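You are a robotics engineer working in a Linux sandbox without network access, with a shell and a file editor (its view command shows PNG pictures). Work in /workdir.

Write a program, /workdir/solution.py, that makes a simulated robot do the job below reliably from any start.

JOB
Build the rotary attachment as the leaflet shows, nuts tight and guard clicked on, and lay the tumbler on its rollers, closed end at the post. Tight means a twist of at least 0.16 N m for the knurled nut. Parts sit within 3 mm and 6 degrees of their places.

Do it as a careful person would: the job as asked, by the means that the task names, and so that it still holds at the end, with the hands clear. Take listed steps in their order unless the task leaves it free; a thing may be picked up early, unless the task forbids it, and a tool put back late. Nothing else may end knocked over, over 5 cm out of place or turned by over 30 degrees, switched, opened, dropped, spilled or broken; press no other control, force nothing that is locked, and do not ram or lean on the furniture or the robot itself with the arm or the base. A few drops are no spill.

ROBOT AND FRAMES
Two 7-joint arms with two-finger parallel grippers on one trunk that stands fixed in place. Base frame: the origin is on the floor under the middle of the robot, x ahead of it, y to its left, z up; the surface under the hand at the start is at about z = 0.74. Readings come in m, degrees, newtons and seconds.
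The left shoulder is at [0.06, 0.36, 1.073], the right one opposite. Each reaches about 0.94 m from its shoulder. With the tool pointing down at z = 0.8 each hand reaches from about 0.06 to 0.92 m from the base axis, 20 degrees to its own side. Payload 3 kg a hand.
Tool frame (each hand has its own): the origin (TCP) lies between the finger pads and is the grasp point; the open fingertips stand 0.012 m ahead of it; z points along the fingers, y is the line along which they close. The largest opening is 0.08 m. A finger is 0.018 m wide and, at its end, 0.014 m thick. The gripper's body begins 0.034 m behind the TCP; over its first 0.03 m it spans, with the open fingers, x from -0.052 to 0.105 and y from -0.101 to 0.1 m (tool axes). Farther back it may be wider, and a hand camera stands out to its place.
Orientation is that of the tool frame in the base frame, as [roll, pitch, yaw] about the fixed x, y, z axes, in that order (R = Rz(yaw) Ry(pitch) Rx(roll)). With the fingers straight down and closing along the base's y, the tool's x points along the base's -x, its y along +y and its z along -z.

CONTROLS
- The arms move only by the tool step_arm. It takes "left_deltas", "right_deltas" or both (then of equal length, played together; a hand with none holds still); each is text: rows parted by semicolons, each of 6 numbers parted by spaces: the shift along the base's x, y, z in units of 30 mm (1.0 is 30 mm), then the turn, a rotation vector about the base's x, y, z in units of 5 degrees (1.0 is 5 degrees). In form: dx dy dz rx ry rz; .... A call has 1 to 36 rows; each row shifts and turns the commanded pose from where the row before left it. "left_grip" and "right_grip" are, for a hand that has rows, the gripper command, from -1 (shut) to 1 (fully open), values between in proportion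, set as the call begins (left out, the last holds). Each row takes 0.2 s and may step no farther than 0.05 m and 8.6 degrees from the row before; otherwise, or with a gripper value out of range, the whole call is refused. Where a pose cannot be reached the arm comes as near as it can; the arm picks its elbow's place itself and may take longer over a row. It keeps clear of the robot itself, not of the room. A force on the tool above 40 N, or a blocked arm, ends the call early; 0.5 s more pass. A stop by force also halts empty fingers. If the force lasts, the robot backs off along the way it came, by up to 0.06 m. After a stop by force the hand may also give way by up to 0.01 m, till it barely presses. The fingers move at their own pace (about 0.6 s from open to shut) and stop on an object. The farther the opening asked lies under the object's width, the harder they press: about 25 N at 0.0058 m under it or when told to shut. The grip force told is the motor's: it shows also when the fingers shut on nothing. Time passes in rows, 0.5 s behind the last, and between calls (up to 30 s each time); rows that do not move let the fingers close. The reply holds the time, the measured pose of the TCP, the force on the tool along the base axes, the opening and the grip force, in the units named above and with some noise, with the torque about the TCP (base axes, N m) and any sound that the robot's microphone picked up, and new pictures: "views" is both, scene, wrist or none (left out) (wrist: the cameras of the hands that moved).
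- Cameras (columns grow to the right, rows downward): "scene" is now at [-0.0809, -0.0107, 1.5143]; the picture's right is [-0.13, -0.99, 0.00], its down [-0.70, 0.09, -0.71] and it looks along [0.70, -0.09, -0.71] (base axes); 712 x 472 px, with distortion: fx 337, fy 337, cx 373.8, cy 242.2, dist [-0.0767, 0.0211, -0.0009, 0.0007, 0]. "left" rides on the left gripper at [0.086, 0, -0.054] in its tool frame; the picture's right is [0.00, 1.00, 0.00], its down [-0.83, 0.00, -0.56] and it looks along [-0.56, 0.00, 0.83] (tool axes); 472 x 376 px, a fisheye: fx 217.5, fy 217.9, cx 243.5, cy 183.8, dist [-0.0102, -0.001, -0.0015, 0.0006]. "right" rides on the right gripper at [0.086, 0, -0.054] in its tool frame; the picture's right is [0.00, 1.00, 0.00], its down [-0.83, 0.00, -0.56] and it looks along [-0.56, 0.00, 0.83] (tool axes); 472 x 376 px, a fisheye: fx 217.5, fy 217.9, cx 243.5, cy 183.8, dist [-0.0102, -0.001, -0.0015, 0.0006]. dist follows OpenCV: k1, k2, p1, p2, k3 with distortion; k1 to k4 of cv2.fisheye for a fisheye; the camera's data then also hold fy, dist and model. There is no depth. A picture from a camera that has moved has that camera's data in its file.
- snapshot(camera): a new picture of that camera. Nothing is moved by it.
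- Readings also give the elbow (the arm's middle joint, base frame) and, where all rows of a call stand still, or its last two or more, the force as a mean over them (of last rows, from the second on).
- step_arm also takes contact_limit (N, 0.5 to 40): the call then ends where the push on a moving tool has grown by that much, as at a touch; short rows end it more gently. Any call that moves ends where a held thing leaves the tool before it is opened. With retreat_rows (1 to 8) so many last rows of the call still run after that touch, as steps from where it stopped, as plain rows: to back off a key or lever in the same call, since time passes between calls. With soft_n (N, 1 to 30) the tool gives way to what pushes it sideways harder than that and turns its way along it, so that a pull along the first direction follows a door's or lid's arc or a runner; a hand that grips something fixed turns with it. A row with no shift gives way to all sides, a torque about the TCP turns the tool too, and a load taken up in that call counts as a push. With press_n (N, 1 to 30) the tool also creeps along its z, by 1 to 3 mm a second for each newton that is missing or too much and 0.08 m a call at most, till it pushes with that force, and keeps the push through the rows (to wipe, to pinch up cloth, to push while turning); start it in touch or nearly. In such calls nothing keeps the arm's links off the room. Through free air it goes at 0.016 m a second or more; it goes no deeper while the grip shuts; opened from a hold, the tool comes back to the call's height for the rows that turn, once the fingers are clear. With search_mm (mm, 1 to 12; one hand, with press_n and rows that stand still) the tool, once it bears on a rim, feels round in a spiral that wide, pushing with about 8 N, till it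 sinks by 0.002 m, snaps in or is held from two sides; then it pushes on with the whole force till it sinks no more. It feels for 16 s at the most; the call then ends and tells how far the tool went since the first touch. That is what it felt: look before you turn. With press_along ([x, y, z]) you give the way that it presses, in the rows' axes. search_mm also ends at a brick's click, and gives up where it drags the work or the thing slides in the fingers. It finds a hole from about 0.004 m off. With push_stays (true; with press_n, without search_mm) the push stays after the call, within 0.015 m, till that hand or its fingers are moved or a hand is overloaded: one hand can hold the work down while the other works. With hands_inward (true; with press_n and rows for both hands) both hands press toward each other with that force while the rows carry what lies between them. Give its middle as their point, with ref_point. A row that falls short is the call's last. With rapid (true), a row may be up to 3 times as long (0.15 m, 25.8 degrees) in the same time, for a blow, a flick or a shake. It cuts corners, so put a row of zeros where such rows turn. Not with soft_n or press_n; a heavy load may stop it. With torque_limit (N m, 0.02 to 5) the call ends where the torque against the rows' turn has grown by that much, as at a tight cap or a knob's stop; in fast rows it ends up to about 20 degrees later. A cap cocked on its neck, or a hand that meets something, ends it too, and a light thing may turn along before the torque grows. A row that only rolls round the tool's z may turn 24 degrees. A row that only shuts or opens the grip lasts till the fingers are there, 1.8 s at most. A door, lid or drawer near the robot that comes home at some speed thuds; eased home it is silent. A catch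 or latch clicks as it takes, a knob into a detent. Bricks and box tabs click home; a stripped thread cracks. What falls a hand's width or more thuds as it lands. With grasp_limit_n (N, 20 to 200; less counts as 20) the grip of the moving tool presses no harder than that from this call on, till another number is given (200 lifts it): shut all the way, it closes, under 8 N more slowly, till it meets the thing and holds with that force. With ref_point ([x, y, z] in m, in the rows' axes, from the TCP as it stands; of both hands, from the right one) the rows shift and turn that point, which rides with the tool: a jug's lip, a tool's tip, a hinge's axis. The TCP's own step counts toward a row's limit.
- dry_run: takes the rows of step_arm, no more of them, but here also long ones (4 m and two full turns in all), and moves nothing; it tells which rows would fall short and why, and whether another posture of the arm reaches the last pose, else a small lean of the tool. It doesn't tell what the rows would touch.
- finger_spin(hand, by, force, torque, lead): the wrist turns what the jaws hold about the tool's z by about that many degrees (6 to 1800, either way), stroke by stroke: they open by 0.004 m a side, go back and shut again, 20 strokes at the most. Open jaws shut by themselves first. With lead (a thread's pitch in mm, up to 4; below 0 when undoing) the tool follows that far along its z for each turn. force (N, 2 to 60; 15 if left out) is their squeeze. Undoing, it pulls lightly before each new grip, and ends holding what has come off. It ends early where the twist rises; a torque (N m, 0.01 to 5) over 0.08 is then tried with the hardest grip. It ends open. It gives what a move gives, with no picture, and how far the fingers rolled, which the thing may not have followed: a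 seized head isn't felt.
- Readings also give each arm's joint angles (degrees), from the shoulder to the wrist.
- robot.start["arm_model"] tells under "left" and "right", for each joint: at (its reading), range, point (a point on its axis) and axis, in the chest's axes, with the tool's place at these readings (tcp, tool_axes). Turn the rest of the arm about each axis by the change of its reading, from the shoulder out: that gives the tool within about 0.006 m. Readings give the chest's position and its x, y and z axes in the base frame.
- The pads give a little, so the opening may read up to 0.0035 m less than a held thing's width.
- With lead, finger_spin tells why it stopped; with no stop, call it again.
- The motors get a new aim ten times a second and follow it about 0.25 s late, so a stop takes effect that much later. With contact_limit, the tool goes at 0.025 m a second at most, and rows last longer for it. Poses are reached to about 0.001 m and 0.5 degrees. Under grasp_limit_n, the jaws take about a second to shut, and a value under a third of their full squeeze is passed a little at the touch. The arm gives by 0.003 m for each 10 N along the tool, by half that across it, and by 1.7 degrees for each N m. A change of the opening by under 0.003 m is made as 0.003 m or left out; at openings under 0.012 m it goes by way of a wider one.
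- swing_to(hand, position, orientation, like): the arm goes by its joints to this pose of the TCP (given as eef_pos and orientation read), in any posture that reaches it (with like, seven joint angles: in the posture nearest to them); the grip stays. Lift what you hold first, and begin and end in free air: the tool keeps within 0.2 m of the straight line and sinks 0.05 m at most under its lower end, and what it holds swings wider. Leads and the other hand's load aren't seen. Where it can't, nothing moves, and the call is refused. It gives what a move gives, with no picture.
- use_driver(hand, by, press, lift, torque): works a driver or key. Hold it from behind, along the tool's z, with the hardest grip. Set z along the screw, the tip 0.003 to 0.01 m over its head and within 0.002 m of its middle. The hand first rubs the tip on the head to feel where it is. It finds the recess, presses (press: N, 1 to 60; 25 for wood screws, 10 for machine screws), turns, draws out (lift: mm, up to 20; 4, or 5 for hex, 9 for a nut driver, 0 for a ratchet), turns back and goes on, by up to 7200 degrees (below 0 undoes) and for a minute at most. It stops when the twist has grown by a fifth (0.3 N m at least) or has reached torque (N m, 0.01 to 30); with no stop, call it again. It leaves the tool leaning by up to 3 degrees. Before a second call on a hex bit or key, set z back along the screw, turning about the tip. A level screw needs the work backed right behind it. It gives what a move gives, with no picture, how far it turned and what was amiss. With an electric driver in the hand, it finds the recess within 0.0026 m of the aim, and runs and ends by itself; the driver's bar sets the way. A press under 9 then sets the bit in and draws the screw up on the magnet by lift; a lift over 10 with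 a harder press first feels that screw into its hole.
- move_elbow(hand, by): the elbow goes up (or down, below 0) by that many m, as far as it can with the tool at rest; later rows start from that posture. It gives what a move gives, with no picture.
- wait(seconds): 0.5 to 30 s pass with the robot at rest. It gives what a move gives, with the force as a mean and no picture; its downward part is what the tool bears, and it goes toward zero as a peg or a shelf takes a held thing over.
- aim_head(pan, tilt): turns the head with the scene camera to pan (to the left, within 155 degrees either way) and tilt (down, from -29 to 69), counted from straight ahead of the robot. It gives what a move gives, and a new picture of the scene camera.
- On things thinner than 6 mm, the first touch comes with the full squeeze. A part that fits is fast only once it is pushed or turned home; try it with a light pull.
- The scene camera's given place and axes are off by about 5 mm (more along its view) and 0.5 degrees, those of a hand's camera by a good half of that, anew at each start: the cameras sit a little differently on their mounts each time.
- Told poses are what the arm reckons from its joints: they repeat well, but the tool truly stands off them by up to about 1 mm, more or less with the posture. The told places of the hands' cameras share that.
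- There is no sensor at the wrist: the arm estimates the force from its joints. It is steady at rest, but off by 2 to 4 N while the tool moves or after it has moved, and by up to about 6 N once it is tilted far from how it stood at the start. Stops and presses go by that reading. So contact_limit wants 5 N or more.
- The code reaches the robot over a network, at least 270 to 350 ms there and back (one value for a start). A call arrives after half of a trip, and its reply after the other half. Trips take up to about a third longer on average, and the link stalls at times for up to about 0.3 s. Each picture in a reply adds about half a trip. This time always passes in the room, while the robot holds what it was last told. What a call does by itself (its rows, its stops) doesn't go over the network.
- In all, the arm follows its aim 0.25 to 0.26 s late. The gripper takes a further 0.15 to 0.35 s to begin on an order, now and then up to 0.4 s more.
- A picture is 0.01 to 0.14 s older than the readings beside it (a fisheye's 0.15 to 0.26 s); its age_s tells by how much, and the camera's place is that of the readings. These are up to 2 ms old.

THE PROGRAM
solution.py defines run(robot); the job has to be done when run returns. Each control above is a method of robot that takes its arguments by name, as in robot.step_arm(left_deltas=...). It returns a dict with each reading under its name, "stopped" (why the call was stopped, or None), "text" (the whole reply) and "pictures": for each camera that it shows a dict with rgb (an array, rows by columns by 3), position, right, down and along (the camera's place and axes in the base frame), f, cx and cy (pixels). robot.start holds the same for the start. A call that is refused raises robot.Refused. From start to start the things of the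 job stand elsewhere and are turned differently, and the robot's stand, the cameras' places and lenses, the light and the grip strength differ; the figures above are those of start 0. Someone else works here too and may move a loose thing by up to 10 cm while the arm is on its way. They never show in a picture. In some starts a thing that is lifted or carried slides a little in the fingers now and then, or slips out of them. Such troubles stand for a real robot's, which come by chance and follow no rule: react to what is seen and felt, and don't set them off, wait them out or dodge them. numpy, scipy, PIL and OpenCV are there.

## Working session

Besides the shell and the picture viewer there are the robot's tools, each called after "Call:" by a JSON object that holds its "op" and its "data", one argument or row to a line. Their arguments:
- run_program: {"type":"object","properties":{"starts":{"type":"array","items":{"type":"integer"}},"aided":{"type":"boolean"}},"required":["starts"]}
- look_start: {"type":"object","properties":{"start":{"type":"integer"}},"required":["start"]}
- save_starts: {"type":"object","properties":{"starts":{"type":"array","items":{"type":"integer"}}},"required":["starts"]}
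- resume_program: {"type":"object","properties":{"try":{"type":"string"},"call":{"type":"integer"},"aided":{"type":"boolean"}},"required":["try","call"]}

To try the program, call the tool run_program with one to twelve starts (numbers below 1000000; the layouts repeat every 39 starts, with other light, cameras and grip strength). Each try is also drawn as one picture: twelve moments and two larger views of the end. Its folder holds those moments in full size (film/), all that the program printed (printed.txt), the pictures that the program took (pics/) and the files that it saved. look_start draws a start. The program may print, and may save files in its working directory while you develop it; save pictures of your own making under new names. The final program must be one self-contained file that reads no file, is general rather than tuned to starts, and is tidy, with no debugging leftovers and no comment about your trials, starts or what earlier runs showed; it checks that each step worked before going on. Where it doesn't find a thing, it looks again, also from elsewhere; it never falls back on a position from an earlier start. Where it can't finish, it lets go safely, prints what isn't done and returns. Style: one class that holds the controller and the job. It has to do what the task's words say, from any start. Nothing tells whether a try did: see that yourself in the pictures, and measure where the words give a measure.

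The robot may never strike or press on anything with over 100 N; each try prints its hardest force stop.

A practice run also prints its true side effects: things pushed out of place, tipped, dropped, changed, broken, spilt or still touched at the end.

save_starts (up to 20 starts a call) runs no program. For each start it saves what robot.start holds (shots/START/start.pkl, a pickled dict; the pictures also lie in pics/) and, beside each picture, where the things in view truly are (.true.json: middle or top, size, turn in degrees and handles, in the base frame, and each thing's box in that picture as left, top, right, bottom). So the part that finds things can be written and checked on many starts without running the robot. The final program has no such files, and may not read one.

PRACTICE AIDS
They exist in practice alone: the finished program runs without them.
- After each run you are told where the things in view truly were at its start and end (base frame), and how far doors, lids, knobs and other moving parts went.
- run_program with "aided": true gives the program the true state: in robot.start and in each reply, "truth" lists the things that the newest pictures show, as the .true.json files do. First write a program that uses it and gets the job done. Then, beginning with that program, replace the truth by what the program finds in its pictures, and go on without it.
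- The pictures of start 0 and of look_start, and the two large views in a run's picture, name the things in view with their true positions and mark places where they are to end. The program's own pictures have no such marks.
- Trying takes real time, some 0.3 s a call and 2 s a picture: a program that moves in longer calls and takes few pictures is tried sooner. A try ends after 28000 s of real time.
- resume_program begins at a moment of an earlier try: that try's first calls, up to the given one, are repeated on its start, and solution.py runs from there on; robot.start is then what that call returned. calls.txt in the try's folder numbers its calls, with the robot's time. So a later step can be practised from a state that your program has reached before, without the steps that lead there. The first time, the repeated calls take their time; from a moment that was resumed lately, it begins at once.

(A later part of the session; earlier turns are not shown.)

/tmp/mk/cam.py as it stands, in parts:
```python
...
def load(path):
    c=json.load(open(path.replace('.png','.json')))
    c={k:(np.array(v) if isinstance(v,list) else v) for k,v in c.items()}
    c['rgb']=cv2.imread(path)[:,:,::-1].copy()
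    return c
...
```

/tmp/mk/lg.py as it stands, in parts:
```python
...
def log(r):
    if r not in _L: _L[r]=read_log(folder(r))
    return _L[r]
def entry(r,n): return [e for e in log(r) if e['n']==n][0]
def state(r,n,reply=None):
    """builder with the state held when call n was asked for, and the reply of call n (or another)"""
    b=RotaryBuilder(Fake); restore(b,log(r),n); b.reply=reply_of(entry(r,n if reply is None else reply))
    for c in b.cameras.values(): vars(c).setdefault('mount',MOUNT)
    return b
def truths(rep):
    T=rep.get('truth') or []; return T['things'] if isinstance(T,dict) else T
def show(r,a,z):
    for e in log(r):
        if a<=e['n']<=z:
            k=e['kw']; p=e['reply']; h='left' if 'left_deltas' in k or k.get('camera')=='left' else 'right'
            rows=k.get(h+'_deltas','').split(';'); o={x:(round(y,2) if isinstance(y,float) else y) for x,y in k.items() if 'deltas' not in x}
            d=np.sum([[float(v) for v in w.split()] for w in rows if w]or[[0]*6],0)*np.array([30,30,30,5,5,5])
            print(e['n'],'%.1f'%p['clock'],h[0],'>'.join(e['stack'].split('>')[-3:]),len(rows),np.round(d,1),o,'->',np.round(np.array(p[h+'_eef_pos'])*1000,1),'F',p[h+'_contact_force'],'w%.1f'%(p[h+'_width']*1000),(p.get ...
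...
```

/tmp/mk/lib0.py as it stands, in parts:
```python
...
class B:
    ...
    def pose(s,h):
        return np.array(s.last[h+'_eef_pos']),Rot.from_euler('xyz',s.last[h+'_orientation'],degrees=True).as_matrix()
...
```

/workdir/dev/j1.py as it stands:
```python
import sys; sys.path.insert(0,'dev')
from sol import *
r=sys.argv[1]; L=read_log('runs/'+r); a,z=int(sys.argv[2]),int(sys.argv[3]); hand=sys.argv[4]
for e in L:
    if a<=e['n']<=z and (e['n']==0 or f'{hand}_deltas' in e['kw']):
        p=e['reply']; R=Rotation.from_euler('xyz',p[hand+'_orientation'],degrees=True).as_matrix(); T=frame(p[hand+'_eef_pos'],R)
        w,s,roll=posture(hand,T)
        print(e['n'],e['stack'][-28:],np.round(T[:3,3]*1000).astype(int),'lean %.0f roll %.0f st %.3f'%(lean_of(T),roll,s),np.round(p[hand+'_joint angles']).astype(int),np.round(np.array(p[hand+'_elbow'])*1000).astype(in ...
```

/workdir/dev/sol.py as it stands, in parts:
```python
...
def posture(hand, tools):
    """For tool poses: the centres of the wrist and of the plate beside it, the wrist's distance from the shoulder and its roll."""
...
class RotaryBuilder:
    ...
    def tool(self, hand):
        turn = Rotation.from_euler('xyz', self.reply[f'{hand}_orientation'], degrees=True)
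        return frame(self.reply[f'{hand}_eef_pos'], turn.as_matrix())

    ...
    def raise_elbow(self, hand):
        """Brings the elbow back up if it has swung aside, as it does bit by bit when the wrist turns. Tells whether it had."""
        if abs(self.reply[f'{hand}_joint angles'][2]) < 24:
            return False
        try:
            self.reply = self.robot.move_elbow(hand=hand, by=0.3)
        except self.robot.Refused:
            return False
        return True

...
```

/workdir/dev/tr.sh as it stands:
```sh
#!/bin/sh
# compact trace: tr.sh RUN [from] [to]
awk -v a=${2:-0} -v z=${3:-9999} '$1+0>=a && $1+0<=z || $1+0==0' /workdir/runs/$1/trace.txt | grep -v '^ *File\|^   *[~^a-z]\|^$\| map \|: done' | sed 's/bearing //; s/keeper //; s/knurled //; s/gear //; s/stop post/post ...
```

View /workdir/dev/m.png

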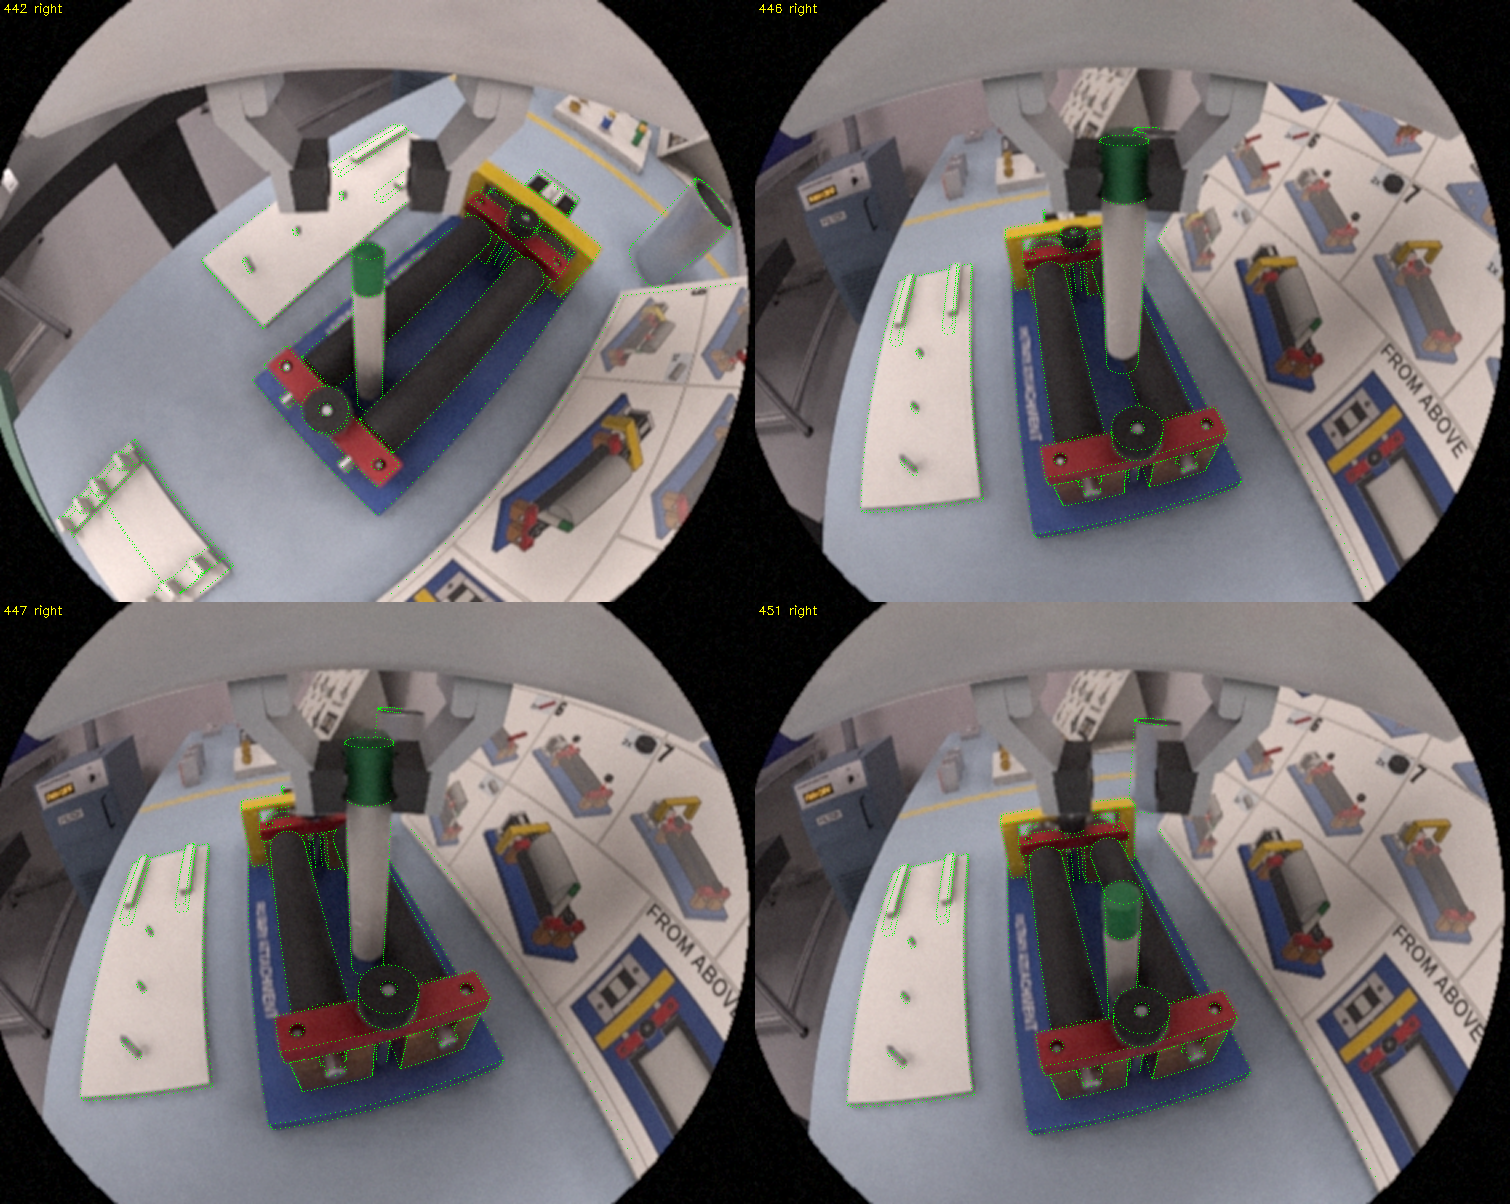

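```bash
cd /workdir && grep -n "DROP" runs/023_start167/trace.txt; n=$(grep "DROP keeper" runs/023_start167/trace.txt | awk '{print $1}'); sh dev/tr.sh 023_start167 $n 9999 | grep -v "see8" | head -60
```

```text
38:  44  140.1 * DROP bearing block 4/29 slipped out
110: 152  449.8 * DROP keeper bar 6/21 slipped out
173: 326 1171.5 * DROP gear guard 8/32 slipped out
189: 367 1326.4 * DROP stop post 13/20 slipped out
 152 449.8 * DROP bar 6/21 slipped out
 164 488.4 base(True moved [-0.3 -0. ] 0.11) base q0.64 [754 176 778] err [-0.8 0.6 2.5] yaw -86.3/-86.0 t 0.0/0
 169 509.0 see2(True moved 2.9 4) bar q0.83 [661 221 748] err [0.7 -0.4 0.2] yaw 152.3/-28.0 t 3.8/6
 169 509.0 take bar right rough cost 33.0 leans [45, 20] tight 1
 174 531.1 see1(True moved 1.6 2) bar q0.85 [659 221 749] err [-0.6 0.3 0.6] yaw 152.6/-28.0 t 5.3/6
 177 536.8 * the fingers did not close on the bar as they should
 185 561.1 see2(True moved 8.8 15) bar q0.52 [663 226 755] err [-7.8 -14.2 10.2] yaw 162.6/-13.0 t 12.0/0
 185 561.1 take bar left final cost 4.2 leans [8, 15] tight 0
 186 563.9 see1(True moved 19.5 13) bar q0.80 [672 240 745] err [1.1 0. 0.2] yaw 166.2/-13.0 t 0.0/0
 188 574.2 see2(True moved 0.5 1) bar q0.82 [672 240 745] err [0.7 0.2 0.2] yaw 167.0/-13.0 t 0.0/0
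 188 574.2 take nut left hop cost 44.0 leans [24, 34] tight 0
 190 599.0 see1(False moved 0.0 0) nut q0.20 [663 180 749] err [-15.3 -3.9 2.5] yaw -149.8/-48.0 t 31.0/0
 192 609.2 see2(False moved 0.0 0) nut q0.41 [663 180 749] err [-15.3 -3.9 2.5] yaw -149.8/-48.0 t 31.0/0
 192 609.2 * the nut is not where it was; looking for it
 197 630.3 see2(True moved 0.6 0) nut q0.80 [678 184 748] err [-0.1 0.3 0.6] yaw 0.0/-48.0 t 0.0/0
 199 639.7 see2(True moved 0.2 0) bar q0.82 [671 240 745] err [0.5 0.2 0.2] yaw 167.1/-13.0 t 0.0/0
 201 660.8 see2(True moved 0.1 0) bar q0.81 [672 240 745] err [0.6 0.2 0.2] yaw 167.0/-13.0 t 0.0/0
 201 660.8 tow bar ('left', array([-24., 138., 0.]), 15)
 209 688.6 see2(False moved 0.0 0) bar q0.04 [647 378 745] err [-2.39e+01 1.38e+02 1.00e-01] yaw 167.0/-13.0 t 0.0/0
 209 688.6 * the bar is not where it was; looking for it
 214 710.1 see2(True moved 1.4 0) bar q0.81 [672 241 745] err [0.6 0.6 0.2] yaw -13.0/-13.0 t 0.0/0
 214 710.1 * no hand had room for the bar
 218 735.7 see2(True moved 0.2 0) bar q0.83 [672 240 745] err [0.8 0.5 0.2] yaw -12.9/-13.0 t 0.0/0
 218 735.7 tow bar ('left', array([-24., 138., 0.]), 15)
 226 763.1 see2(False moved 0.0 0) bar q0.03 [647 378 745] err [-23.5 137.2 0.2] yaw -12.9/-13.0 t 0.0/0
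 226 763.1 * the bar is not where it was; looking for it
 233 787.3 see2(True moved 0.9 0) bar q0.81 [671 241 745] err [0.2 0.3 0.2] yaw -13.0/-13.0 t 0.0/0
 233 787.3 * no hand had room for the bar
 237 812.8 see2(True moved 0.7 0) bar q0.73 [672 241 745] err [0.9 0.1 0.2] yaw -12.6/-13.0 t 0.0/0
 237 812.8 tow bar ('left', array([-24., 138., 0.]), 15)
 245 840.2 see2(False moved 0.0 0) bar q0.03 [648 379 745] err [-2.34e+01 1.36e+02 1.00e-01] yaw -12.6/-13.0 t 0.0/0
 245 840.2 * the bar is not where it was; looking for it
 250 862.1 see2(True moved 1.0 0) bar q0.82 [671 244 745] err [0.2 0.6 0.2] yaw -12.9/-13.0 t 0.0/0
 250 862.1 * no hand had room for the bar
 254 874.8 see2(True moved 1.2 4) bar q0.82 [671 244 746] err [-0.4 0.5 1.3] yaw -12.3/-13.0 t 4.0/0
 256 891.9 see2(True moved 1.2 4) bar q0.80 [671 243 745] err [0.1 0.3 0.2] yaw -12.8/-13.0 t 0.0/0
 256 891.9 tow bar ('left', array([-24., 138., 0.]), 15)
 267 932.3 see2(False moved 0.0 0) bar q0.03 [647 381 745] err [-24.3 134.2 0.2] yaw -12.8/-13.0 t 0.0/0
 267 932.3 * the bar is not where it was; looking for it
 272 953.9 see2(True moved 10.7 8) bar q0.79 [671 246 745] err [0. -0.6 0.2] yaw -12.9/-13.0 t 0.0/0
 272 953.9 * no hand had room for the bar
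 276 979.3 see2(True moved 0.3 0) bar q0.81 [671 247 745] err [-0.1 -0.3 0.2] yaw -12.8/-13.0 t 0.0/0
 276 979.3 tow bar ('left', array([-24., 138., 0.]), 15)
 284 1007.0 see2(False moved 0.0 0) bar q0.03 [647 384 745] err [-2.440e+01 1.375e+02 1.000e-01] yaw -12.8/-13.0 t 0.0/0
 284 1007.0 * the bar is not where it was; looking for it
 289 1028.5 see2(True moved 0.9 0) bar q0.79 [671 247 745] err [-0. 0.3 0.2] yaw -13.0/-13.0 t 0.0/0
 289 1028.5 * no hand had room for the bar
 293 1054.3 see2(True moved 0.2 0) bar q0.82 [671 247 745] err [0.1 0.1 0.2] yaw -12.9/-13.0 t 0.0/0
 293 1054.3 tow bar ('left', array([-24., 138., 0.]), 15)
 301 1082.0 see2(False moved 0.0 0) bar q0.03 [647 385 745] err [-23.2 135. 0.2] yaw -12.9/-13.0 t 0.0/0
 301 1082.0 * the bar is not where it was; looking for it
 306 1103.5 see2(True moved 1.3 0) bar q0.81 [671 250 745] err [0.6 0.1 0.2] yaw -12.9/-13.0 t 0.0/0
 306 1103.5 * no hand had room for the bar
 308 1106.9 take guard left hop cost 62.1 leans [8, 7] tight 0
 311 1129.2 see1(True moved 2.5 0) guard q0.90 [565 11 767] err [0.2 1.9 0. ] yaw 26.2/26.0 t 0.0/0
 320 1145.5 see1(True moved 0.4 0) guard q0.90 [542 -76 767] err [0.7 1.2 -0. ] yaw 0.3/0.0 t 0.0/0
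 320 1145.5 take guard left hop cost 50.2 leans [7, 7] tight 0
 321 1161.5 see1(True moved 0.9 0) guard q0.87 [542 -77 767] err [0.7 0.4 -0. ] yaw 0.4/0.0 t 0.0/0
 326 1171.5 * DROP guard 8/32 slipped out
 337 1210.2 base(True moved [0.4 -0.3] 0.26) base q0.63 [755 175 779] err [-0.3 0.2 3.1] yaw -86.5/-86.0 t 0.0/0
```

```bash
cd /workdir && cat dev/ev2.py; cat dev/x1.py; cat dev/off.py | head -60
```

```text
# replays hover/held views with the present code; prints only oddities
from ev import *
for r in sys.argv[1:]:
    L=log(r); n=[0,0]; t0=time.time(); Q={}
    for e in L[:-1]:
        for h in (e['reply'].get('pictures') or {}):
            if h not in HANDS or not e['n']: continue
            if e['stack'].endswith('take>travel'):
                b=state(r,e['n']); v=b.view(h); t=min([t for t in b.things if t.kind.seats and t.seat is None],key=lambda t:np.linalg.norm(middle(t)-carry(v.tool,(0,0,.06)))); was=t.pose
                ok=b.recognise(t,[v]); d,u=terr(b.reply,t); m=mismatch(t.kind,was,t.pose); n[0]+=1; Q.setdefault('p'+t.kind.name.split()[-1][:3],[]).append(t.quality)
                if not ok or m[1]>20 or (d is not None and np.linalg.norm(d)>4.5): print(' ',e['n'],'pick',t.kind.name,ok,'q%.2f'%t.quality,'moved %.0f %.0f'%(m[0]*1000,m[1]),d,u and u['tilt'])
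            if e['stack'].endswith('insert>travel'):
                b=state(r,e['n']); v=b.view(h); t=b.held
                if t is None or v.opening<EMPTY: continue
                t.pose=was=v.tool@t.in_hand; n[1]+=1
                try: b.sight_held(v)
                except RuntimeError as x: print(' ',e['n'],x,'q%.2f'%t.quality); continue
                d,u=terr(b.reply,t); m=mismatch(t.kind,was,t.pose); Q.setdefault('h'+t.kind.name.split()[-1][:3],[]).append(t.quality)
                if m[1]>2 or (d is not None and np.linalg.norm(d)>4.5): print(' ',e['n'],'held',t.kind.name,'q%.2f'%t.quality,'moved %.0f %.0f'%(m[0]*1000,m[1]),d,u and u['tilt'])
    print(r,n,'%.0fs'%(time.time()-t0),' '.join('%s%.2f'%(k,min(q)) for k,q in Q.items()),flush=True)
# crops around the true place of a thing in the views of calls a..z:  x1.py RUN a z name [half] [step]
from lg import *
def views_of(r,a,z):
    out=[]
    for e in log(r):
        if a<=e['n']<=z and e['reply']['pictures']:
            b=state(r,e['n'],e['n'])
            for h in b.reply['pictures']:
                if h in HANDS:
                    v=b.view(h); v.rgb=b.reply['pictures'][h]['rgb']; v.n=e['n']; v.truth=truths(b.reply); v.stack=e['stack']; out.append(v)
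    return out
if __name__=='__main__':
    r,a,z,name=sys.argv[1],int(sys.argv[2]),int(sys.argv[3]),sys.argv[4]; half=int(sys.argv[5]) if len(sys.argv)>5 else 50
    V=views_of(r,a,z); T=[t for v in V for t in v.truth if name in t['name']]; t=T[int(sys.argv[6]) if len(sys.argv)>6 else -1]; print({k:t[k] for k in ('name','centre','yaw','tilt')})
    ims=[]
    for v in V:
        p=project(v,np.array(t['centre'])); 
        if sample(v.field,p)>.5:
            im=cv2.getRectSubPix(np.ascontiguousarray(v.rgb),(2*half,2*half),tuple(map(float,p))); im=cv2.resize(im,(240,240),interpolation=cv2.INTER_CUBIC)[::-1,::-1].copy(); cv2.putText(im,str(v.n),(3,14),0,.5,(255,0,255),1); ims.append(im)
    ims=ims[:15]; ims+=[ims[0]*0]*(-len(ims)%5)
    cv2.imwrite('m.png',np.vstack([np.hstack(ims[i:i+5]) for i in range(0,len(ims),5)])[...,::-1])
import sys,json,glob,os,time,re; sys.path.insert(0,'/workdir/dev')
from sol import *
from m2 import tile
from truth import truth
np.set_printoptions(precision=2,suppress=True,linewidth=200)
MOUNT=frame((0.086,0,-0.054),np.array([[0,1,0],[-0.8267,0,-0.5626],[-0.5626,0,0.8267]]).T)
def cams(): return {h:Record(error=np.eye(4),mount=MOUNT) for h in HANDS}
def picture(path):
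    c=json.load(open(path.replace('.png','.json'))); c['rgb']=cv2.imread(path)[:,:,::-1]; return c
def load(path,C,opening=0.08):
    c=picture(path); v=view_of(c,C.setdefault(path.split('_')[-1][:-4],Record(error=np.eye(4),mount=MOUNT)),camera_of(c,np.eye(4)).mount@inverse(MOUNT),opening); v.rgb=c['rgb']; v.name=os.path.basename(path); return v
def draw(v,things,scale=2,crop=None,hand=False,others=None):
    im=cv2.resize((255*(v.rgb[:,:,::-1]/255)**0.8).astype(np.uint8),None,fx=scale,fy=scale,interpolation=cv2.INTER_CUBIC)
    pts=[]
    for t in things:
        e=outline(v,t,things if others is None else others)
        if e is None: continue
        pts.append(e.pixels)
        for p in (e.pixels+0.5)*scale-0.5: cv2.circle(im,(int(round(p[0])),int(round(p[1]))),1 if scale>3 else 0,(0,255,0),-1)
    if hand:
        m=cv2.resize(open_field(v),None,fx=scale,fy=scale); im[cv2.Canny((m*255).astype(np.uint8),50,100)>0]=(0,0,255)
    if crop is not None and pts:
        P=np.vstack(pts[:1]); lo=np.maximum((P.min(0)-crop)*scale,0).astype(int); hi=((P.max(0)+crop)*scale).astype(int); im=im[lo[1]:hi[1],lo[0]:hi[0]]
    im=im[::-1,::-1].copy(); cv2.putText(im,v.name,(3,12),0,0.4,(0,255,255),1); return im
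NAMES={'rotary base':BASE,'bearing block':BLOCK,'stepper motor':MOTOR,'drive roller':ROLLER,'keeper bar':BAR,'knurled nut':NUT,'gear guard':GUARD,'stop post':POST,'steel tumbler':TUMBLER}
def true_things(i):
    out=[]
    for t in truth(i%39):
        k=NAMES.get(t['name'])
        if k is None: continue
        R=rot(Z,t['yaw'])
        if k is ROLLER: R=LYING
        elif t['tilt']: R=R@rot(X,t['tilt'])
        out.append(Record(kind=k,pose=frame(np.array(t['centre'])-R@k.middle+[0,0,0.0005*(k in(BLOCK,NUT))+0.002*(k is BASE)],R),tilt=t['tilt']))
    return out
def say(t):
    R=t.pose[:3,:3]; return '%-13s %s yaw %6.1f tilt %5.1f q %.2f n %d'%(t.kind.name,np.round(middle(t)*1000,1),math.degrees(math.atan2(R[1,0],R[0,0])),angle(R[:,2],Z),getattr(t,'quality',-1),getattr(t,'support',-1))
class Fake: start={'clock':0,'left_eef_pos':[.6,.25,1.],'right_eef_pos':[.6,-.25,1.],'left_orientation':[180,0,180],'right_orientation':[180,0,180]}
```

```bash
cd /workdir/dev && OMP_NUM_THREADS=1 python lg.py 023_start167 174 178; OMP_NUM_THREADS=1 python lg.py 023_start167 202 207 && OMP_NUM_THREADS=1 python lg.py 023_start167 p 174,186,199,207 1.5 None 2
```

```text
174 531.1 r take>take>travel 2 [ -0.2   0.2 -18.2  -0.1   0.    0.1] {'right_grip': 0.31, 'views': 'wrist'} -> [641.7 201.2 813.5] F [0.9, 2.1, -2.1] w52.1  
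175 532.6 r take>take>home_in 2 [ -1.1   0.9 -18.8  -1.4   1.1   0.4] {} -> [640.4 201.8 794.3] F [1.5, 3.0, 0.0] w52.1  
176 535.2 r take>take>move 8 [ -0.    0.2 -35.   -0.    0.    0. ] {'contact_limit': 9} -> [640.8 202.4 759.2] F [-0.2, 1.8, -0.9] w52.1  
177 536.8 r take>take>grip 1 [0. 0. 0. 0. 0. 0.] {'right_grip': -1.0} -> [640.6 202.7 759.2] F [1.4, 2.2, -2.9] w0.0  
178 538.7 r recover>let_go>grip 1 [0. 0. 0. 0. 0. 0.] {'right_grip': -0.84} -> [640.5 202.7 759.1] F [1.5, 2.3, -3.0] w6.0  
202 664.7 l mount>drag>travel 12 [ 11.1   9.7 -46.2   3.7 -16.5 -59.2] {'left_grip': -1.0} -> [672.  239.6 794.2] F [-0.7, 0.5, 2.3] w0.0  
203 665.8 l mount>drag>grip 1 [0. 0. 0. 0. 0. 0.] {'left_grip': -1.0} -> [672.1 239.8 794.2] F [-0.3, 0.2, 2.3] w0.0  
204 669.2 l mount>drag>move 15 [  0.1   0.1 -38.    0.    0.    0. ] {'contact_limit': 6} -> [672.3 239.9 764.8] F [-1.2, -0.2, 0.9] w0.0 stopped in row 13 (left hand): the force on the tool changed by as muc 
205 677.4 l mount>drag>move 35 [-24.3 137.9   0.    0.    0.    0. ] {'contact_limit': 16} -> [647.4 377.5 764.3] F [-0.3, -1.6, 0.0] w0.0  
206 679.2 l drag>let_go>grip 1 [0. 0. 0. 0. 0. 0.] {'left_grip': -0.84} -> [647.4 377.6 764.3] F [-0.2, -1.5, -0.1] w6.0  
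207 681.2 l mount>drag>let_go 6 [ 0.  0. 55.  0.  0.  0.] {'views': 'wrist'} -> [647.8 377.9 819.8] F [-0.5, 1.0, 0.1] w6.0  
```

View /workdir/dev/m.png

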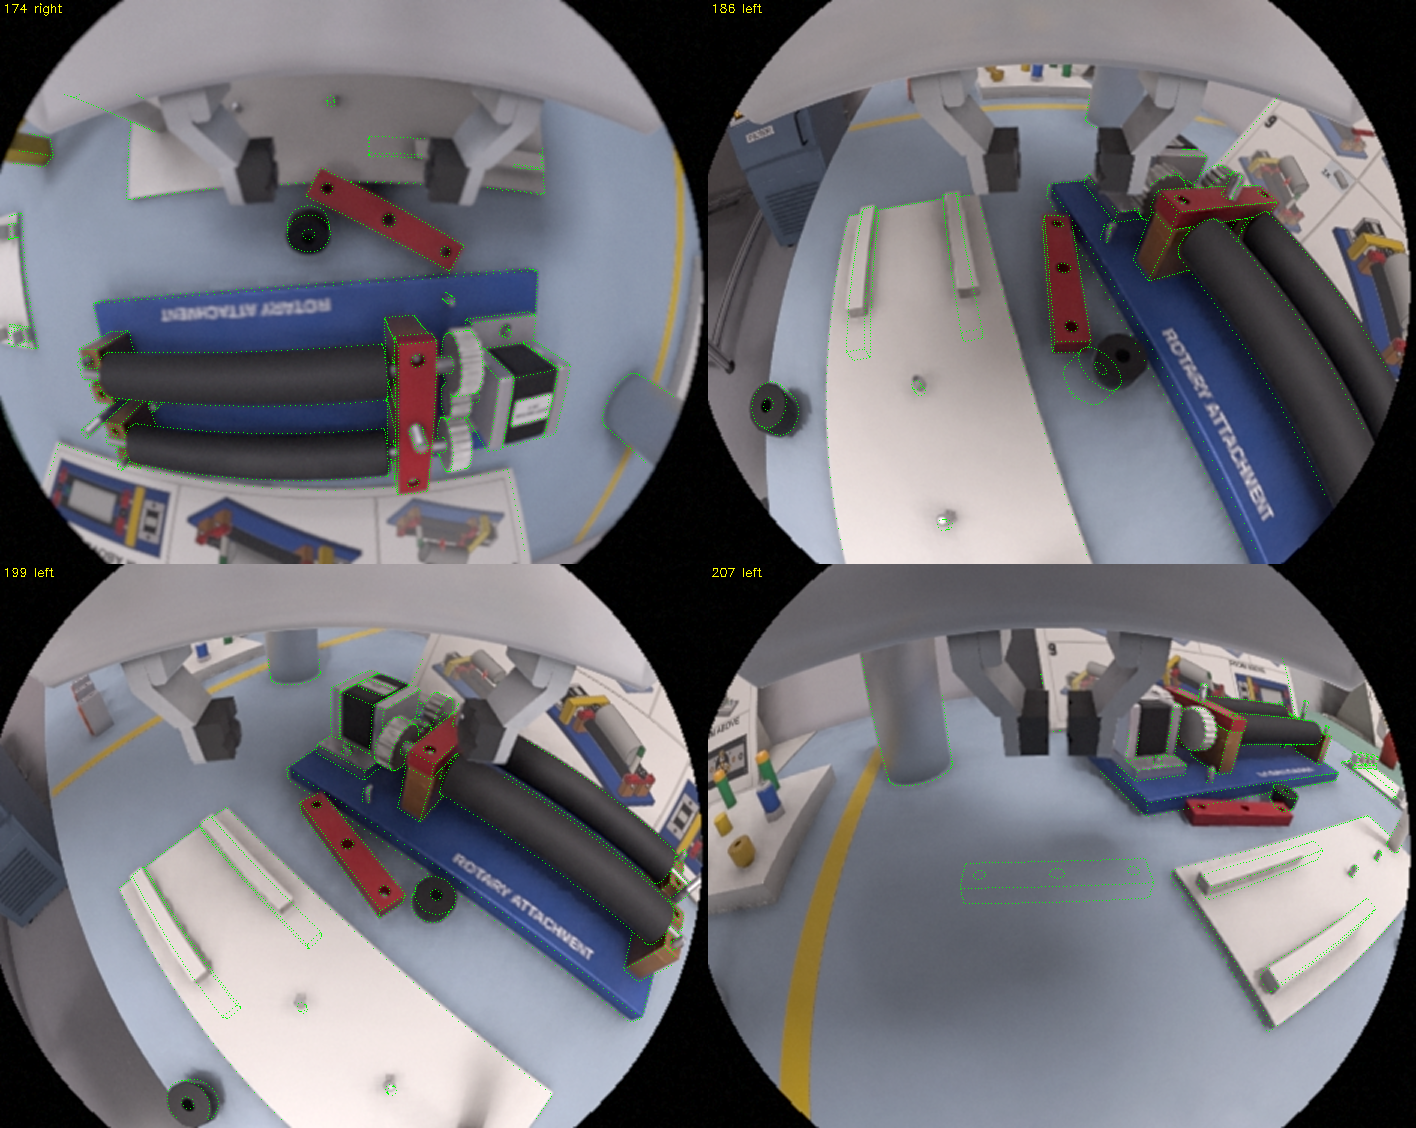

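```bash
cd /workdir && grep "DROP\|slipped" runs/023_start168/trace.txt runs/023_start171/trace.txt; cd dev; cat > z1.py <<'E'
# after-drop calls and true places: z1.py RUN n name
from lg import *
r,n,name=sys.argv[1],int(sys.argv[2]),sys.argv[3]
show(r,n-3,n+2)
for e in log(r):
    if n-4<=e['n']<=n+16:
        for t in truths(e['reply']):
            if name in t['name']: print(e['n'],'%.1f'%e['reply']['clock'],np.round(np.array(t['centre'])*1000),t['yaw'],t['tilt'])
b=state(r,n); print('base',np.round(b.base.pose[:3,3]*1000)); xs=np.nonzero(b.desk.any(1))[0]; ys=np.nonzero(b.desk.any(0))[0]; print('desk x',300+xs[[0,-1]],'y',ys[[0,-1]]-700)
E
sed -n 1,3p z1.py >/dev/null; grep -c . z1.py
```

```text
runs/023_start168/trace.txt:  70  228.2 * the motor slipped out of the fingers
runs/023_start168/trace.txt: 105  355.9 * DROP roller 21/53 slipped out
runs/023_start168/trace.txt: 183  585.4 * DROP knurled nut 6/14 slipped out
runs/023_start171/trace.txt:  30  102.0 * DROP bearing block 11/19 slipped out
runs/023_start171/trace.txt:  52  174.4 * the bearing block slipped out of the fingers
runs/023_start171/trace.txt: 100  359.2 * DROP tumbler 27/36 slipped out
runs/023_start171/trace.txt: 453 1358.0 * DROP gear guard 20/42 slipped out
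runs/023_start171/trace.txt: 491 1480.7 * DROP stop post 6/13 slipped out
9
```

```bash
cd /workdir/dev && export OMP_NUM_THREADS=1; python z1.py 023_start168 183 nut | cut -c1-190; python z1.py 023_start171 100 tumbler | cut -c1-190; cd ..; sh dev/tr.sh 023_start171 90 125 | grep -v see8 | head -20; ls runs/023_start171/film | head -20
```

```text
180 580.1 l take>take>move 8 [  0.2   0.  -34.8   0.    0.    0.1] {'contact_limit': 9} -> [686.3  81.  759.1] F [-0.1, 2.4, 1.2] w32.1  
181 581.6 l take>take>grip 1 [0. 0. 0. 0. 0. 0.] {'left_grip': -1.0} -> [686.3  81.  759.2] F [-0.2, 2.4, 1.1] w22.1  
182 583.7 l mount>insert>travel 6 [42.3 43.5 67.6 -0.   0.  -2.4] {} -> [728.5 124.  826.4] F [0.2, 0.8, 0.6] w22.1  
183 585.4 l mount>insert>travel 4 [52.6 54.3 16.1 -0.1 -0.1 -3. ] {'left_grip': -0.15} -> [781.6 178.8 842.3] F [-0.8, 0.5, 1.7] w34.0  
184 587.2 l recover>let_go>grip 1 [0. 0. 0. 0. 0. 0.] {'left_grip': 0.01} -> [781.3 179.  842.4] F [-0.6, 1.1, 2.0] w40.0  
185 589.3 l recover>let_go 6 [ 0. -0. 55.  0.  0.  0.] {'views': 'wrist'} -> [781.1 179.1 897.9] F [-0.7, 2.0, -0.2] w40.0  
179 577.5 [581. 119. 747.] -10.0 0
179 577.5 [687.  82. 752.] -85.0 0
180 580.1 [581. 119. 747.] -10.0 0
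180 580.1 [687.  82. 752.] -85.0 0
181 581.6 [581. 119. 747.] -10.0 0
181 581.6 [687.  82. 753.] -85.0 0
182 583.7 [581. 119. 747.] -10.0 0
182 583.7 [729. 125. 820.] -88.0 0
183 585.4 [581. 119. 747.] -10.0 0
183 585.4 [531. 189. 700.] -168.0 86
184 587.2 [581. 119. 747.] -10.0 0
184 587.2 [ 32. -38.  12.] -156.0 90
185 589.3 [581. 119. 747.] -10.0 0
185 589.3 [-434. -243.   12.] -156.0 90
186 592.4 [581. 119. 747.] -10.0 0
186 592.4 [-783. -396.   12.] 23.0 90
186 592.4 [743. 510. 764.] 0.0 0
187 594.6 [581. 119. 747.] -10.0 0
187 594.6 [-804. -405.   12.] 24.0 90
188 595.9 [581. 119. 747.] -10.0 0
188 595.9 [-804. -405.   12.] 24.0 90
189 597.2 [581. 119. 747.] -10.0 0
189 597.2 [-804. -405.   12.] 24.0 90
190 602.5 [581. 119. 747.] -10.0 0
190 602.5 [-804. -405.   12.] 24.0 90
191 607.1 [581. 119. 747.] -10.0 0
191 607.1 [-804. -405.   12.] 24.0 90
192 610.8 [581. 119. 747.] -10.0 0
192 610.8 [-804. -405.   12.] 24.0 90
193 612.1 [581. 119. 747.] -10.0 0
193 612.1 [-804. -405.   12.] 24.0 90
194 613.2 [581. 119. 747.] -10.0 0
194 613.2 [-804. -405.   12.] 24.0 90
195 617.2 [581. 119. 747.] -10.0 0
195 617.2 [-804. -405.   12.] 24.0 90
196 621.5 [581. 119. 747.] -10.0 0
196 621.5 [-804. -405.   12.] 24.0 90
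197 624.5 [581. 119. 747.] -10.0 0
197 624.5 [-804. -405.   12.] 24.0 90
198 628.0 [581. 119. 747.] -10.0 0
198 628.0 [-804. -405.   12.] 24.0 90
199 641.1 [581. 119. 747.] -10.0 0
199 641.1 [-804. -405.   12.] 24.0 90
base [793. 143. 740.]
desk x [ 577 1081] y [-243  453]
97 348.8 r take>take>move 8 [ -0.    0.1 -34.9   0.1   0.   -0. ] {'contact_limit': 9} -> [ 755.1 -188.1  826.7] F [1.0, -0.6, 0.8] w66.0  
98 350.8 r take>take>grip 1 [0. 0. 0. 0. 0. 0.] {'right_grip': -1.0} -> [ 755.2 -187.8  827.1] F [1.0, -0.9, 0.8] w55.9  
99 357.6 r shift>put_away>travel 27 [-123.4  399.1   44.1    0.     0.    -0.1] {} -> [631.7 211.2 871.7] F [0.9, -1.1, 0.6] w55.9  
100 359.2 r shift>put_away>travel 4 [-14.7  47.7   0.1   0.   -0.   -0.1] {'right_grip': 0.7} -> [617.2 259.2 871.2] F [1.9, -2.1, 2.1] w67.9  
101 360.7 r recover>let_go>grip 1 [0. 0. 0. 0. 0. 0.] {'right_grip': 0.86} -> [617.  259.3 871.5] F [1.8, -2.1, 2.2] w74.9  
102 362.7 r recover>let_go 6 [-0.  0. 55.  0.  0.  0.] {'views': 'wrist'} -> [617.3 259.4 927.3] F [0.4, -1.2, 1.7] w74.9  
96 346.2 [ 756. -186.  796.] 7.0 0
97 348.8 [ 756. -186.  796.] 7.0 0
98 350.8 [ 756. -187.  796.] 7.0 0
99 357.6 [632. 213. 841.] 7.0 0
100 359.2 [569. 285. 770.] 52.0 96
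101 360.7 [476. 252. 483.] -168.0 156
102 362.7 [ 29. 425.  28.] -98.0 90
103 367.8 [ 44. 530.  28.] 82.0 90
104 372.1 [ 44. 530.  28.] 82.0 90
105 375.0 [ 44. 530.  28.] 82.0 90
106 378.5 [ 44. 530.  28.] 82.0 90
107 383.1 [ 44. 530.  28.] 82.0 90
108 384.6 [ 44. 530.  28.] 82.0 90
109 385.6 [ 44. 530.  28.] 82.0 90
110 389.1 [ 44. 530.  28.] 82.0 90
111 391.1 [ 44. 530.  28.] 82.0 90
112 396.4 [ 44. 530.  28.] 82.0 90
113 397.9 [ 44. 530.  28.] 82.0 90
114 399.1 [ 44. 530.  28.] 82.0 90
115 403.6 [ 44. 530.  28.] 82.0 90
116 415.2 [ 44. 530.  28.] 82.0 90
base [789.  14. 740.]
desk x [ 577 1081] y [-343  353]
 93 333.0 see1(True moved 0.6 0) block q0.71 [746 33 771] err [0.1 0.6 0.4] yaw 150.5/150.0 t 0.0/0
 93 333.0 take tumbler right hop cost 10.0 leans [15, 15] tight 0
 95 344.8 see1(True moved 0.2 0) tumbler q0.74 [756 -187 796] err [-0.3 -0.9 0.1] yaw 45.1/7.0 t 0.0/0
 100 359.2 * DROP tumbler 27/36 slipped out
 115 403.6 base(True moved [0.7 -0.1] 0.06) base q0.75 [790 14 778] err [-0.4 -0.4 1.6] yaw -95.5/-96.0 t 0.1/0
00_0s.png
01_69s.png
02_124s.png
03_210s.png
04_372s.png
05_589s.png
06_941s.png
07_1164s.png
08_1431s.png
09_1796s.png
10_2214s.png
11_2601s.png
```

```bash
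cd /workdir/dev && export OMP_NUM_THREADS=1; cd ..; sh dev/tr.sh 023_start169 262 295 | grep -v see8 | head -30; cd dev; python lg.py 023_start169 270 290 | cut -c1-200; python j1.py 023_start169 268 290 left 2>&1 | cut -c1-200
```

```text
 267 849.1 held(slid [0.8 -0.1 0.4] 0.0) bar q0.74 [722 -36 827] err [0.8 0.1 1.7] yaw -94.2/86.0 t 0.3/1
 267 849.1 base(True moved [0.8 0.3] 0.15) base q0.63 [731 82 778] err [0.2 0.4 2.3] yaw -94.4/-95.0 t 0.0/0
 271 856.9 base(True moved [-0.2 -0.4] 0.01) base q0.64 [731 82 778] err [0.1 -0. 2.1] yaw -94.4/-95.0 t 0.0/0
 271 856.9 sits(False off 2.5) bar q0.78 [723 -36 797] err [0.6 0.1 2.8] yaw -94.2/86.0 t 1.4/0
 272 860.8 * the left hand did not get to its place
 274 864.1 take bar left final cost 2.3 leans [1, 0] tight 0
 275 867.1 * the left hand did not get to its place
 278 872.7 * the left hand did not get to its place
 280 876.0 take bar left final cost 3.4 leans [16, 15] tight 0
 281 879.0 * the left hand did not get to its place
 283 882.5 take bar left final cost 3.8 leans [16, 15] tight 0
 284 885.3 * the left hand did not get to its place
 287 891.6 * the left hand did not get to its place
 289 895.0 take bar right final cost 3.3 leans [6, 7] tight 0
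 293 912.9 see1(True moved 2.5 1) bar q0.77 [723 -36 794] err [1.3 -0.2 0.4] yaw -94.2/86.0 t 0.0/0
270 854.8 l mount>let_go>grip 1 [0. 0. 0. 0. 0. 0.] {'left_grip': -0.45} -> [716.  -35.6 806.7] F [1.9, -3.2, -0.1] w22.4  
271 856.9 l mount>let_go 6 [ 0.   0.1 55.   0.   0.   0. ] {'views': 'wrist'} -> [716.  -35.4 862.4] F [1.3, -4.4, -0.8] w22.4  
272 860.8 l look_around>look_at>travel 28 [ -3.6   9.9  30.1 -33.1  32.6 133.1] {'left_grip': 1.0, 'views': 'wrist'} -> [714.2 -31.  874.6] F [0.2, -2.8, 0.3] w79.9  
273 862.1 l recover>let_go>grip 1 [0. 0. 0. 0. 0. 0.] {'left_grip': 1.0} -> [714.5 -30.7 875. ] F [-0.2, -2.6, 0.1] w79.9  
274 864.1 l recover>let_go 6 [-11.4   8.1  53.2   0.    0.    0. ] {'views': 'wrist'} -> [702.2 -22.7 928.1] F [1.9, -2.3, -0.4] w79.9  
275 867.1 l take>take>travel 24 [ 19.6 -12.8 -64.2 -18.2  17.3 118.2] {'left_grip': -0.35, 'views': 'wrist'} -> [708.3 -24.7 911.1] F [1.2, -0.9, -1.0] w26.5  
276 868.5 l recover>let_go>grip 1 [0. 0. 0. 0. 0. 0.] {'left_grip': -0.17} -> [708.4 -24.6 911.1] F [1.1, -1.1, -0.6] w33.5  
277 870.9 l recover>let_go 6 [-12.1   0.4  53.7   0.    0.    0. ] {'views': 'wrist'} -> [696.1 -24.1 964.4] F [1.2, -2.6, 0.0] w33.5  
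278 872.7 l look_around>look_at>travel 10 [ 16.   -1.2 -72.7  -4.3  13.   46.4] {'left_grip': 1.0, 'views': 'wrist'} -> [698.2 -24.  952.6] F [0.8, -2.8, 1.0] w79.9  
279 874.0 l recover>let_go>grip 1 [0. 0. 0. 0. 0. 0.] {'left_grip': 1.0} -> [698.4 -23.8 952.5] F [1.3, -3.0, 1.1] w79.9  
280 876.0 l recover>let_go 6 [-10.2  -1.1  54.    0.    0.    0. ] {'views': 'wrist'} -> [ 688.1  -24.9 1006.6] F [0.6, -1.6, 0.1] w79.9  
281 879.0 l take>take>travel 20 [  32.8  -10.5 -146.2   23.    -7.3  -97.1] {'left_grip': -0.35, 'views': 'wrist'} -> [701.8 -27.6 951.2] F [1.4, -1.2, -0.3] w25.9  
282 880.5 l recover>let_go>grip 1 [0. 0. 0. 0. 0. 0.] {'left_grip': -0.19} -> [701.9 -27.4 951.3] F [1.4, -1.2, -0.4] w32.7  
283 882.5 l recover>let_go 6 [-9.2  5.9 53.9  0.   0.   0. ] {'views': 'wrist'} -> [ 692.7  -21.8 1004.8] F [1.7, -2.2, 0.4] w32.7  
284 885.3 l take>take>travel 13 [  28.2  -13.8 -144.6   15.3   -4.7  -60.2] {'left_grip': -0.35, 'views': 'wrist'} -> [711.  -28.6 914.7] F [0.0, -1.0, 0.6] w25.9  
285 887.0 l recover>let_go>grip 1 [0. 0. 0. 0. 0. 0.] {'left_grip': -0.19} -> [711.  -28.7 914.9] F [-0.3, -1.1, 0.9] w32.7  
286 889.0 l recover>let_go 6 [-1.9  5.7 54.7  0.   0.   0. ] {'views': 'wrist'} -> [708.8 -22.8 969.3] F [1.0, -1.6, -0.5] w32.7  
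287 891.6 l look_around>look_at>travel 23 [  3.1  -2.6 -77.4 -13.7  16.4 114.5] {'left_grip': 1.0, 'views': 'wrist'} -> [711.5 -18.7 956.6] F [0.8, -1.8, 0.5] w79.9  
288 892.9 l recover>let_go>grip 1 [0. 0. 0. 0. 0. 0.] {'left_grip': 1.0} -> [711.6 -18.7 956.6] F [0.5, -1.7, 0.6] w79.9  
289 895.0 l recover>let_go 6 [-5.4  6.6 54.3  0.   0.   0. ] {'views': 'wrist'} -> [ 706.5  -12.3 1011.1] F [0.6, -2.5, -0.8] w79.9  
290 901.3 l travel>park>travel 26 [-286.2  462.2  -11.   -14.1   13.9  138.9] {} -> [ 420.5  450.6 1000.3] F [1.1, -1.8, 1.0] w79.9  
Traceback (most recent call last):
  File "/workdir/dev/j1.py", line 3, in <module>
    r=sys.argv[1]; L=read_log('runs/'+r); a,z=int(sys.argv[2]),int(sys.argv[3]); hand=sys.argv[4]
                     ~~~~~~~~^^^^^^^^^^^
  File "/workdir/dev/sol.py", line 2250, in read_log
    with open(folder + '/log.pkl', 'rb') as f:
         ~~~~^^^^^^^^^^^^^^^^^^^^^^^^^^^
FileNotFoundError: [Errno 2] No such file or directory: 'runs/023_start169/log.pkl'
```

```bash
cd /workdir/dev && export OMP_NUM_THREADS=1; cat > z2.py <<'E'
from lg import *
r=sys.argv[1]
for n in map(int,sys.argv[2:]):
    e=entry(r,n); p=e['reply']; h='left' if 'left_deltas' in e['kw'] else 'right'; b=state(r,n)
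    print(n,h,p[h+'_joint angles'],p[h+'_orientation'],'roll %.0f stretch %.3f'%(posture(h,b.tool(h))[2],posture(h,b.tool(h))[1]), p['stopped']); print('   ',re.sub(r'\s+',' ',p['text'])[:330])
E
python z2.py 023_start169 271 272 275 278 281 284; python - <<'E'
import pickle
s=pickle.load(open('/workdir/shots/0/start.pkl','rb'))
for h in ('left','right'): print(h,[j['range'] for j in s['arm_model'][h]['joints']] if 'joints' in s['arm_model'][h] else s['arm_model'][h])
E
```

```text
271 left [162.2, -81.0, -103.6, 88.5, -109.8, 65.7, -106.0] [179.8, -30.0, -4.2] roll -133 stretch 0.600 None
    clock: 856.9 left_eef_pos: [0.716, -0.0354, 0.8624] left_orientation: [179.8, -30.0, -4.2] left_contact_force: [1.3, -4.4, -0.8] left_wrist_torque: [0.46, 0.06, 0.13] left_width: 0.0224 left_gripper_force: 0.0 left_joint angles: [162.2, -81.0, -103.6, 88.5, -109.8, 65.7, -106.0] left_elbow: [0.3849, 0.3797, 1.104] right_eef_pos:
272 left [163.7, -92.2, -89.4, 81.9, -107.4, 82.1, -57.8] [165.1, -8.5, 56.8] roll -85 stretch 0.623 None
    clock: 860.8 left_eef_pos: [0.7142, -0.031, 0.8746] left_orientation: [165.1, -8.5, 56.8] left_contact_force: [0.2, -2.8, 0.3] left_wrist_torque: [0.37, -0.06, 0.12] left_width: 0.0799 left_gripper_force: 0.0 left_joint angles: [163.7, -92.2, -89.4, 81.9, -107.4, 82.1, -57.8] left_elbow: [0.386, 0.3699, 1.062] left hand out of r
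275 left [163.9, -85.6, -90.7, 80.3, -96.5, 83.8, -27.0] [167.3, 0.5, 88.2] roll -56 stretch 0.627 None
    clock: 867.1 left_eef_pos: [0.7083, -0.0247, 0.9111] left_orientation: [167.3, 0.5, 88.2] left_contact_force: [1.2, -0.9, -1.0] left_wrist_torque: [0.34, 0.2, 0.05] left_width: 0.0265 left_gripper_force: 0.1 left_joint angles: [163.9, -85.6, -90.7, 80.3, -96.5, 83.8, -27.0] left_elbow: [0.386, 0.368, 1.097] left hand out of reac
278 left [163.6, -80.8, -89.8, 80.6, -90.5, 86.2, -19.6] [169.2, 1.9, 95.6] roll -49 stretch 0.627 None
    clock: 872.7 left_eef_pos: [0.6982, -0.024, 0.9526] left_orientation: [169.2, 1.9, 95.6] left_contact_force: [0.8, -2.8, 1.0] left_wrist_torque: [0.37, 0.22, 0.09] left_width: 0.0799 left_gripper_force: 0.1 left_joint angles: [163.6, -80.8, -89.8, 80.6, -90.5, 86.2, -19.6] left_elbow: [0.383, 0.3689, 1.124] left hand out of reac
281 left [163.7, -80.2, -91.0, 81.1, -91.5, 84.2, -56.8] [168.5, -6.0, 58.6] roll -86 stretch 0.625 None
    clock: 879.0 left_eef_pos: [0.7018, -0.0276, 0.9512] left_orientation: [168.5, -6.0, 58.6] left_contact_force: [1.4, -1.2, -0.3] left_wrist_torque: [0.29, 0.24, 0.06] left_width: 0.0259 left_gripper_force: 0.2 left_joint angles: [163.7, -80.2, -91.0, 81.1, -91.5, 84.2, -56.8] left_elbow: [0.3819, 0.368, 1.1249] left hand out of 
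284 left [163.6, -88.0, -88.2, 81.5, -101.4, 84.5, -95.3] [173.6, -13.7, 19.9] roll -124 stretch 0.624 None
    clock: 885.3 left_eef_pos: [0.711, -0.0286, 0.9147] left_orientation: [173.6, -13.7, 19.9] left_contact_force: [0.0, -1.0, 0.6] left_wrist_torque: [0.24, 0.05, -0.01] left_width: 0.0259 left_gripper_force: 0.2 left_joint angles: [163.6, -88.0, -88.2, 81.5, -101.4, 84.5, -95.3] left_elbow: [0.3859, 0.3699, 1.0862] left hand out o
left {'at': [6.24, 4.66, 4.76, 123.29, -0.58, 51.91, 11.59], 'range': [[-164.0, 164.0], [-99.0, 99.0], [-164.0, 164.0], [6.0, 174.0], [-164.0, 164.0], [-33.0, 179.0], [-209.0, 119.0]], 'point': [[0.06, 0.36, 0.0], [0.06, 0.36, 0.0], [0.0855, 0.3572, 0.315], [0.1662, 0.3415, 0.3083], [0.5131, 0.273, 0.1373], [0.5131, 0.273, 0.1373], [0.5997, 0.2558, 0.0305]], 'axis': [[0.0, 0.0, -1.0], [0.1086, 0.9941, 0.0], [-0.0808, 0.0088, -0.9967], [0.1905, 0.9817, -0.0068], [-0.7734, 0.1544, 0.6148], [0.1966, 0.9805, 0.0012], [-0.0029, -0.0006, 1.0]], 'slides': [False, False, False, False, False, False, False], 'tcp': [0.6, 0.2558, -0.0695], 'tool_axes': [[-1.0, -0.0045, -0.0029], [-0.0045, 1.0, 0.0006], [0.0029, 0.0006, -1.0]]}
right {'at': [5.5, -2.11, 6.14, 124.67, 0.26, 57.41, 11.48], 'range': [[-164.0, 164.0], [-99.0, 99.0], [-164.0, 164.0], [6.0, 174.0], [-164.0, 164.0], [-33.0, 179.0], [-209.0, 119.0]], 'point': [[0.06, -0.36, 0.0], [0.06, -0.36, 0.0], [0.0484, -0.3611, 0.3158], [0.1291, -0.3445, 0.3188], [0.4897, -0.2708, 0.1817], [0.4897, -0.2708, 0.1817], [0.576, -0.2533, 0.0747]], 'axis': [[0.0, 0.0, 1.0], [-0.0958, 0.9954, 0.0], [-0.0367, -0.0035, 0.9993], [-0.2016, 0.9795, -0.0039], [0.8259, 0.1678, -0.5382], [-0.1992, 0.98, -0.0001], [0.0005, 0.0, -1.0]], 'slides': [False, False, False, False, False, False, False], 'tcp': [0.5761, -0.2533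, -0.0253], 'tool_axes': [[-1.0, -0.0002, -0.0005], [-0.0002, 1.0, 0.0], [0.0005, 0.0, -1.0]]}
```

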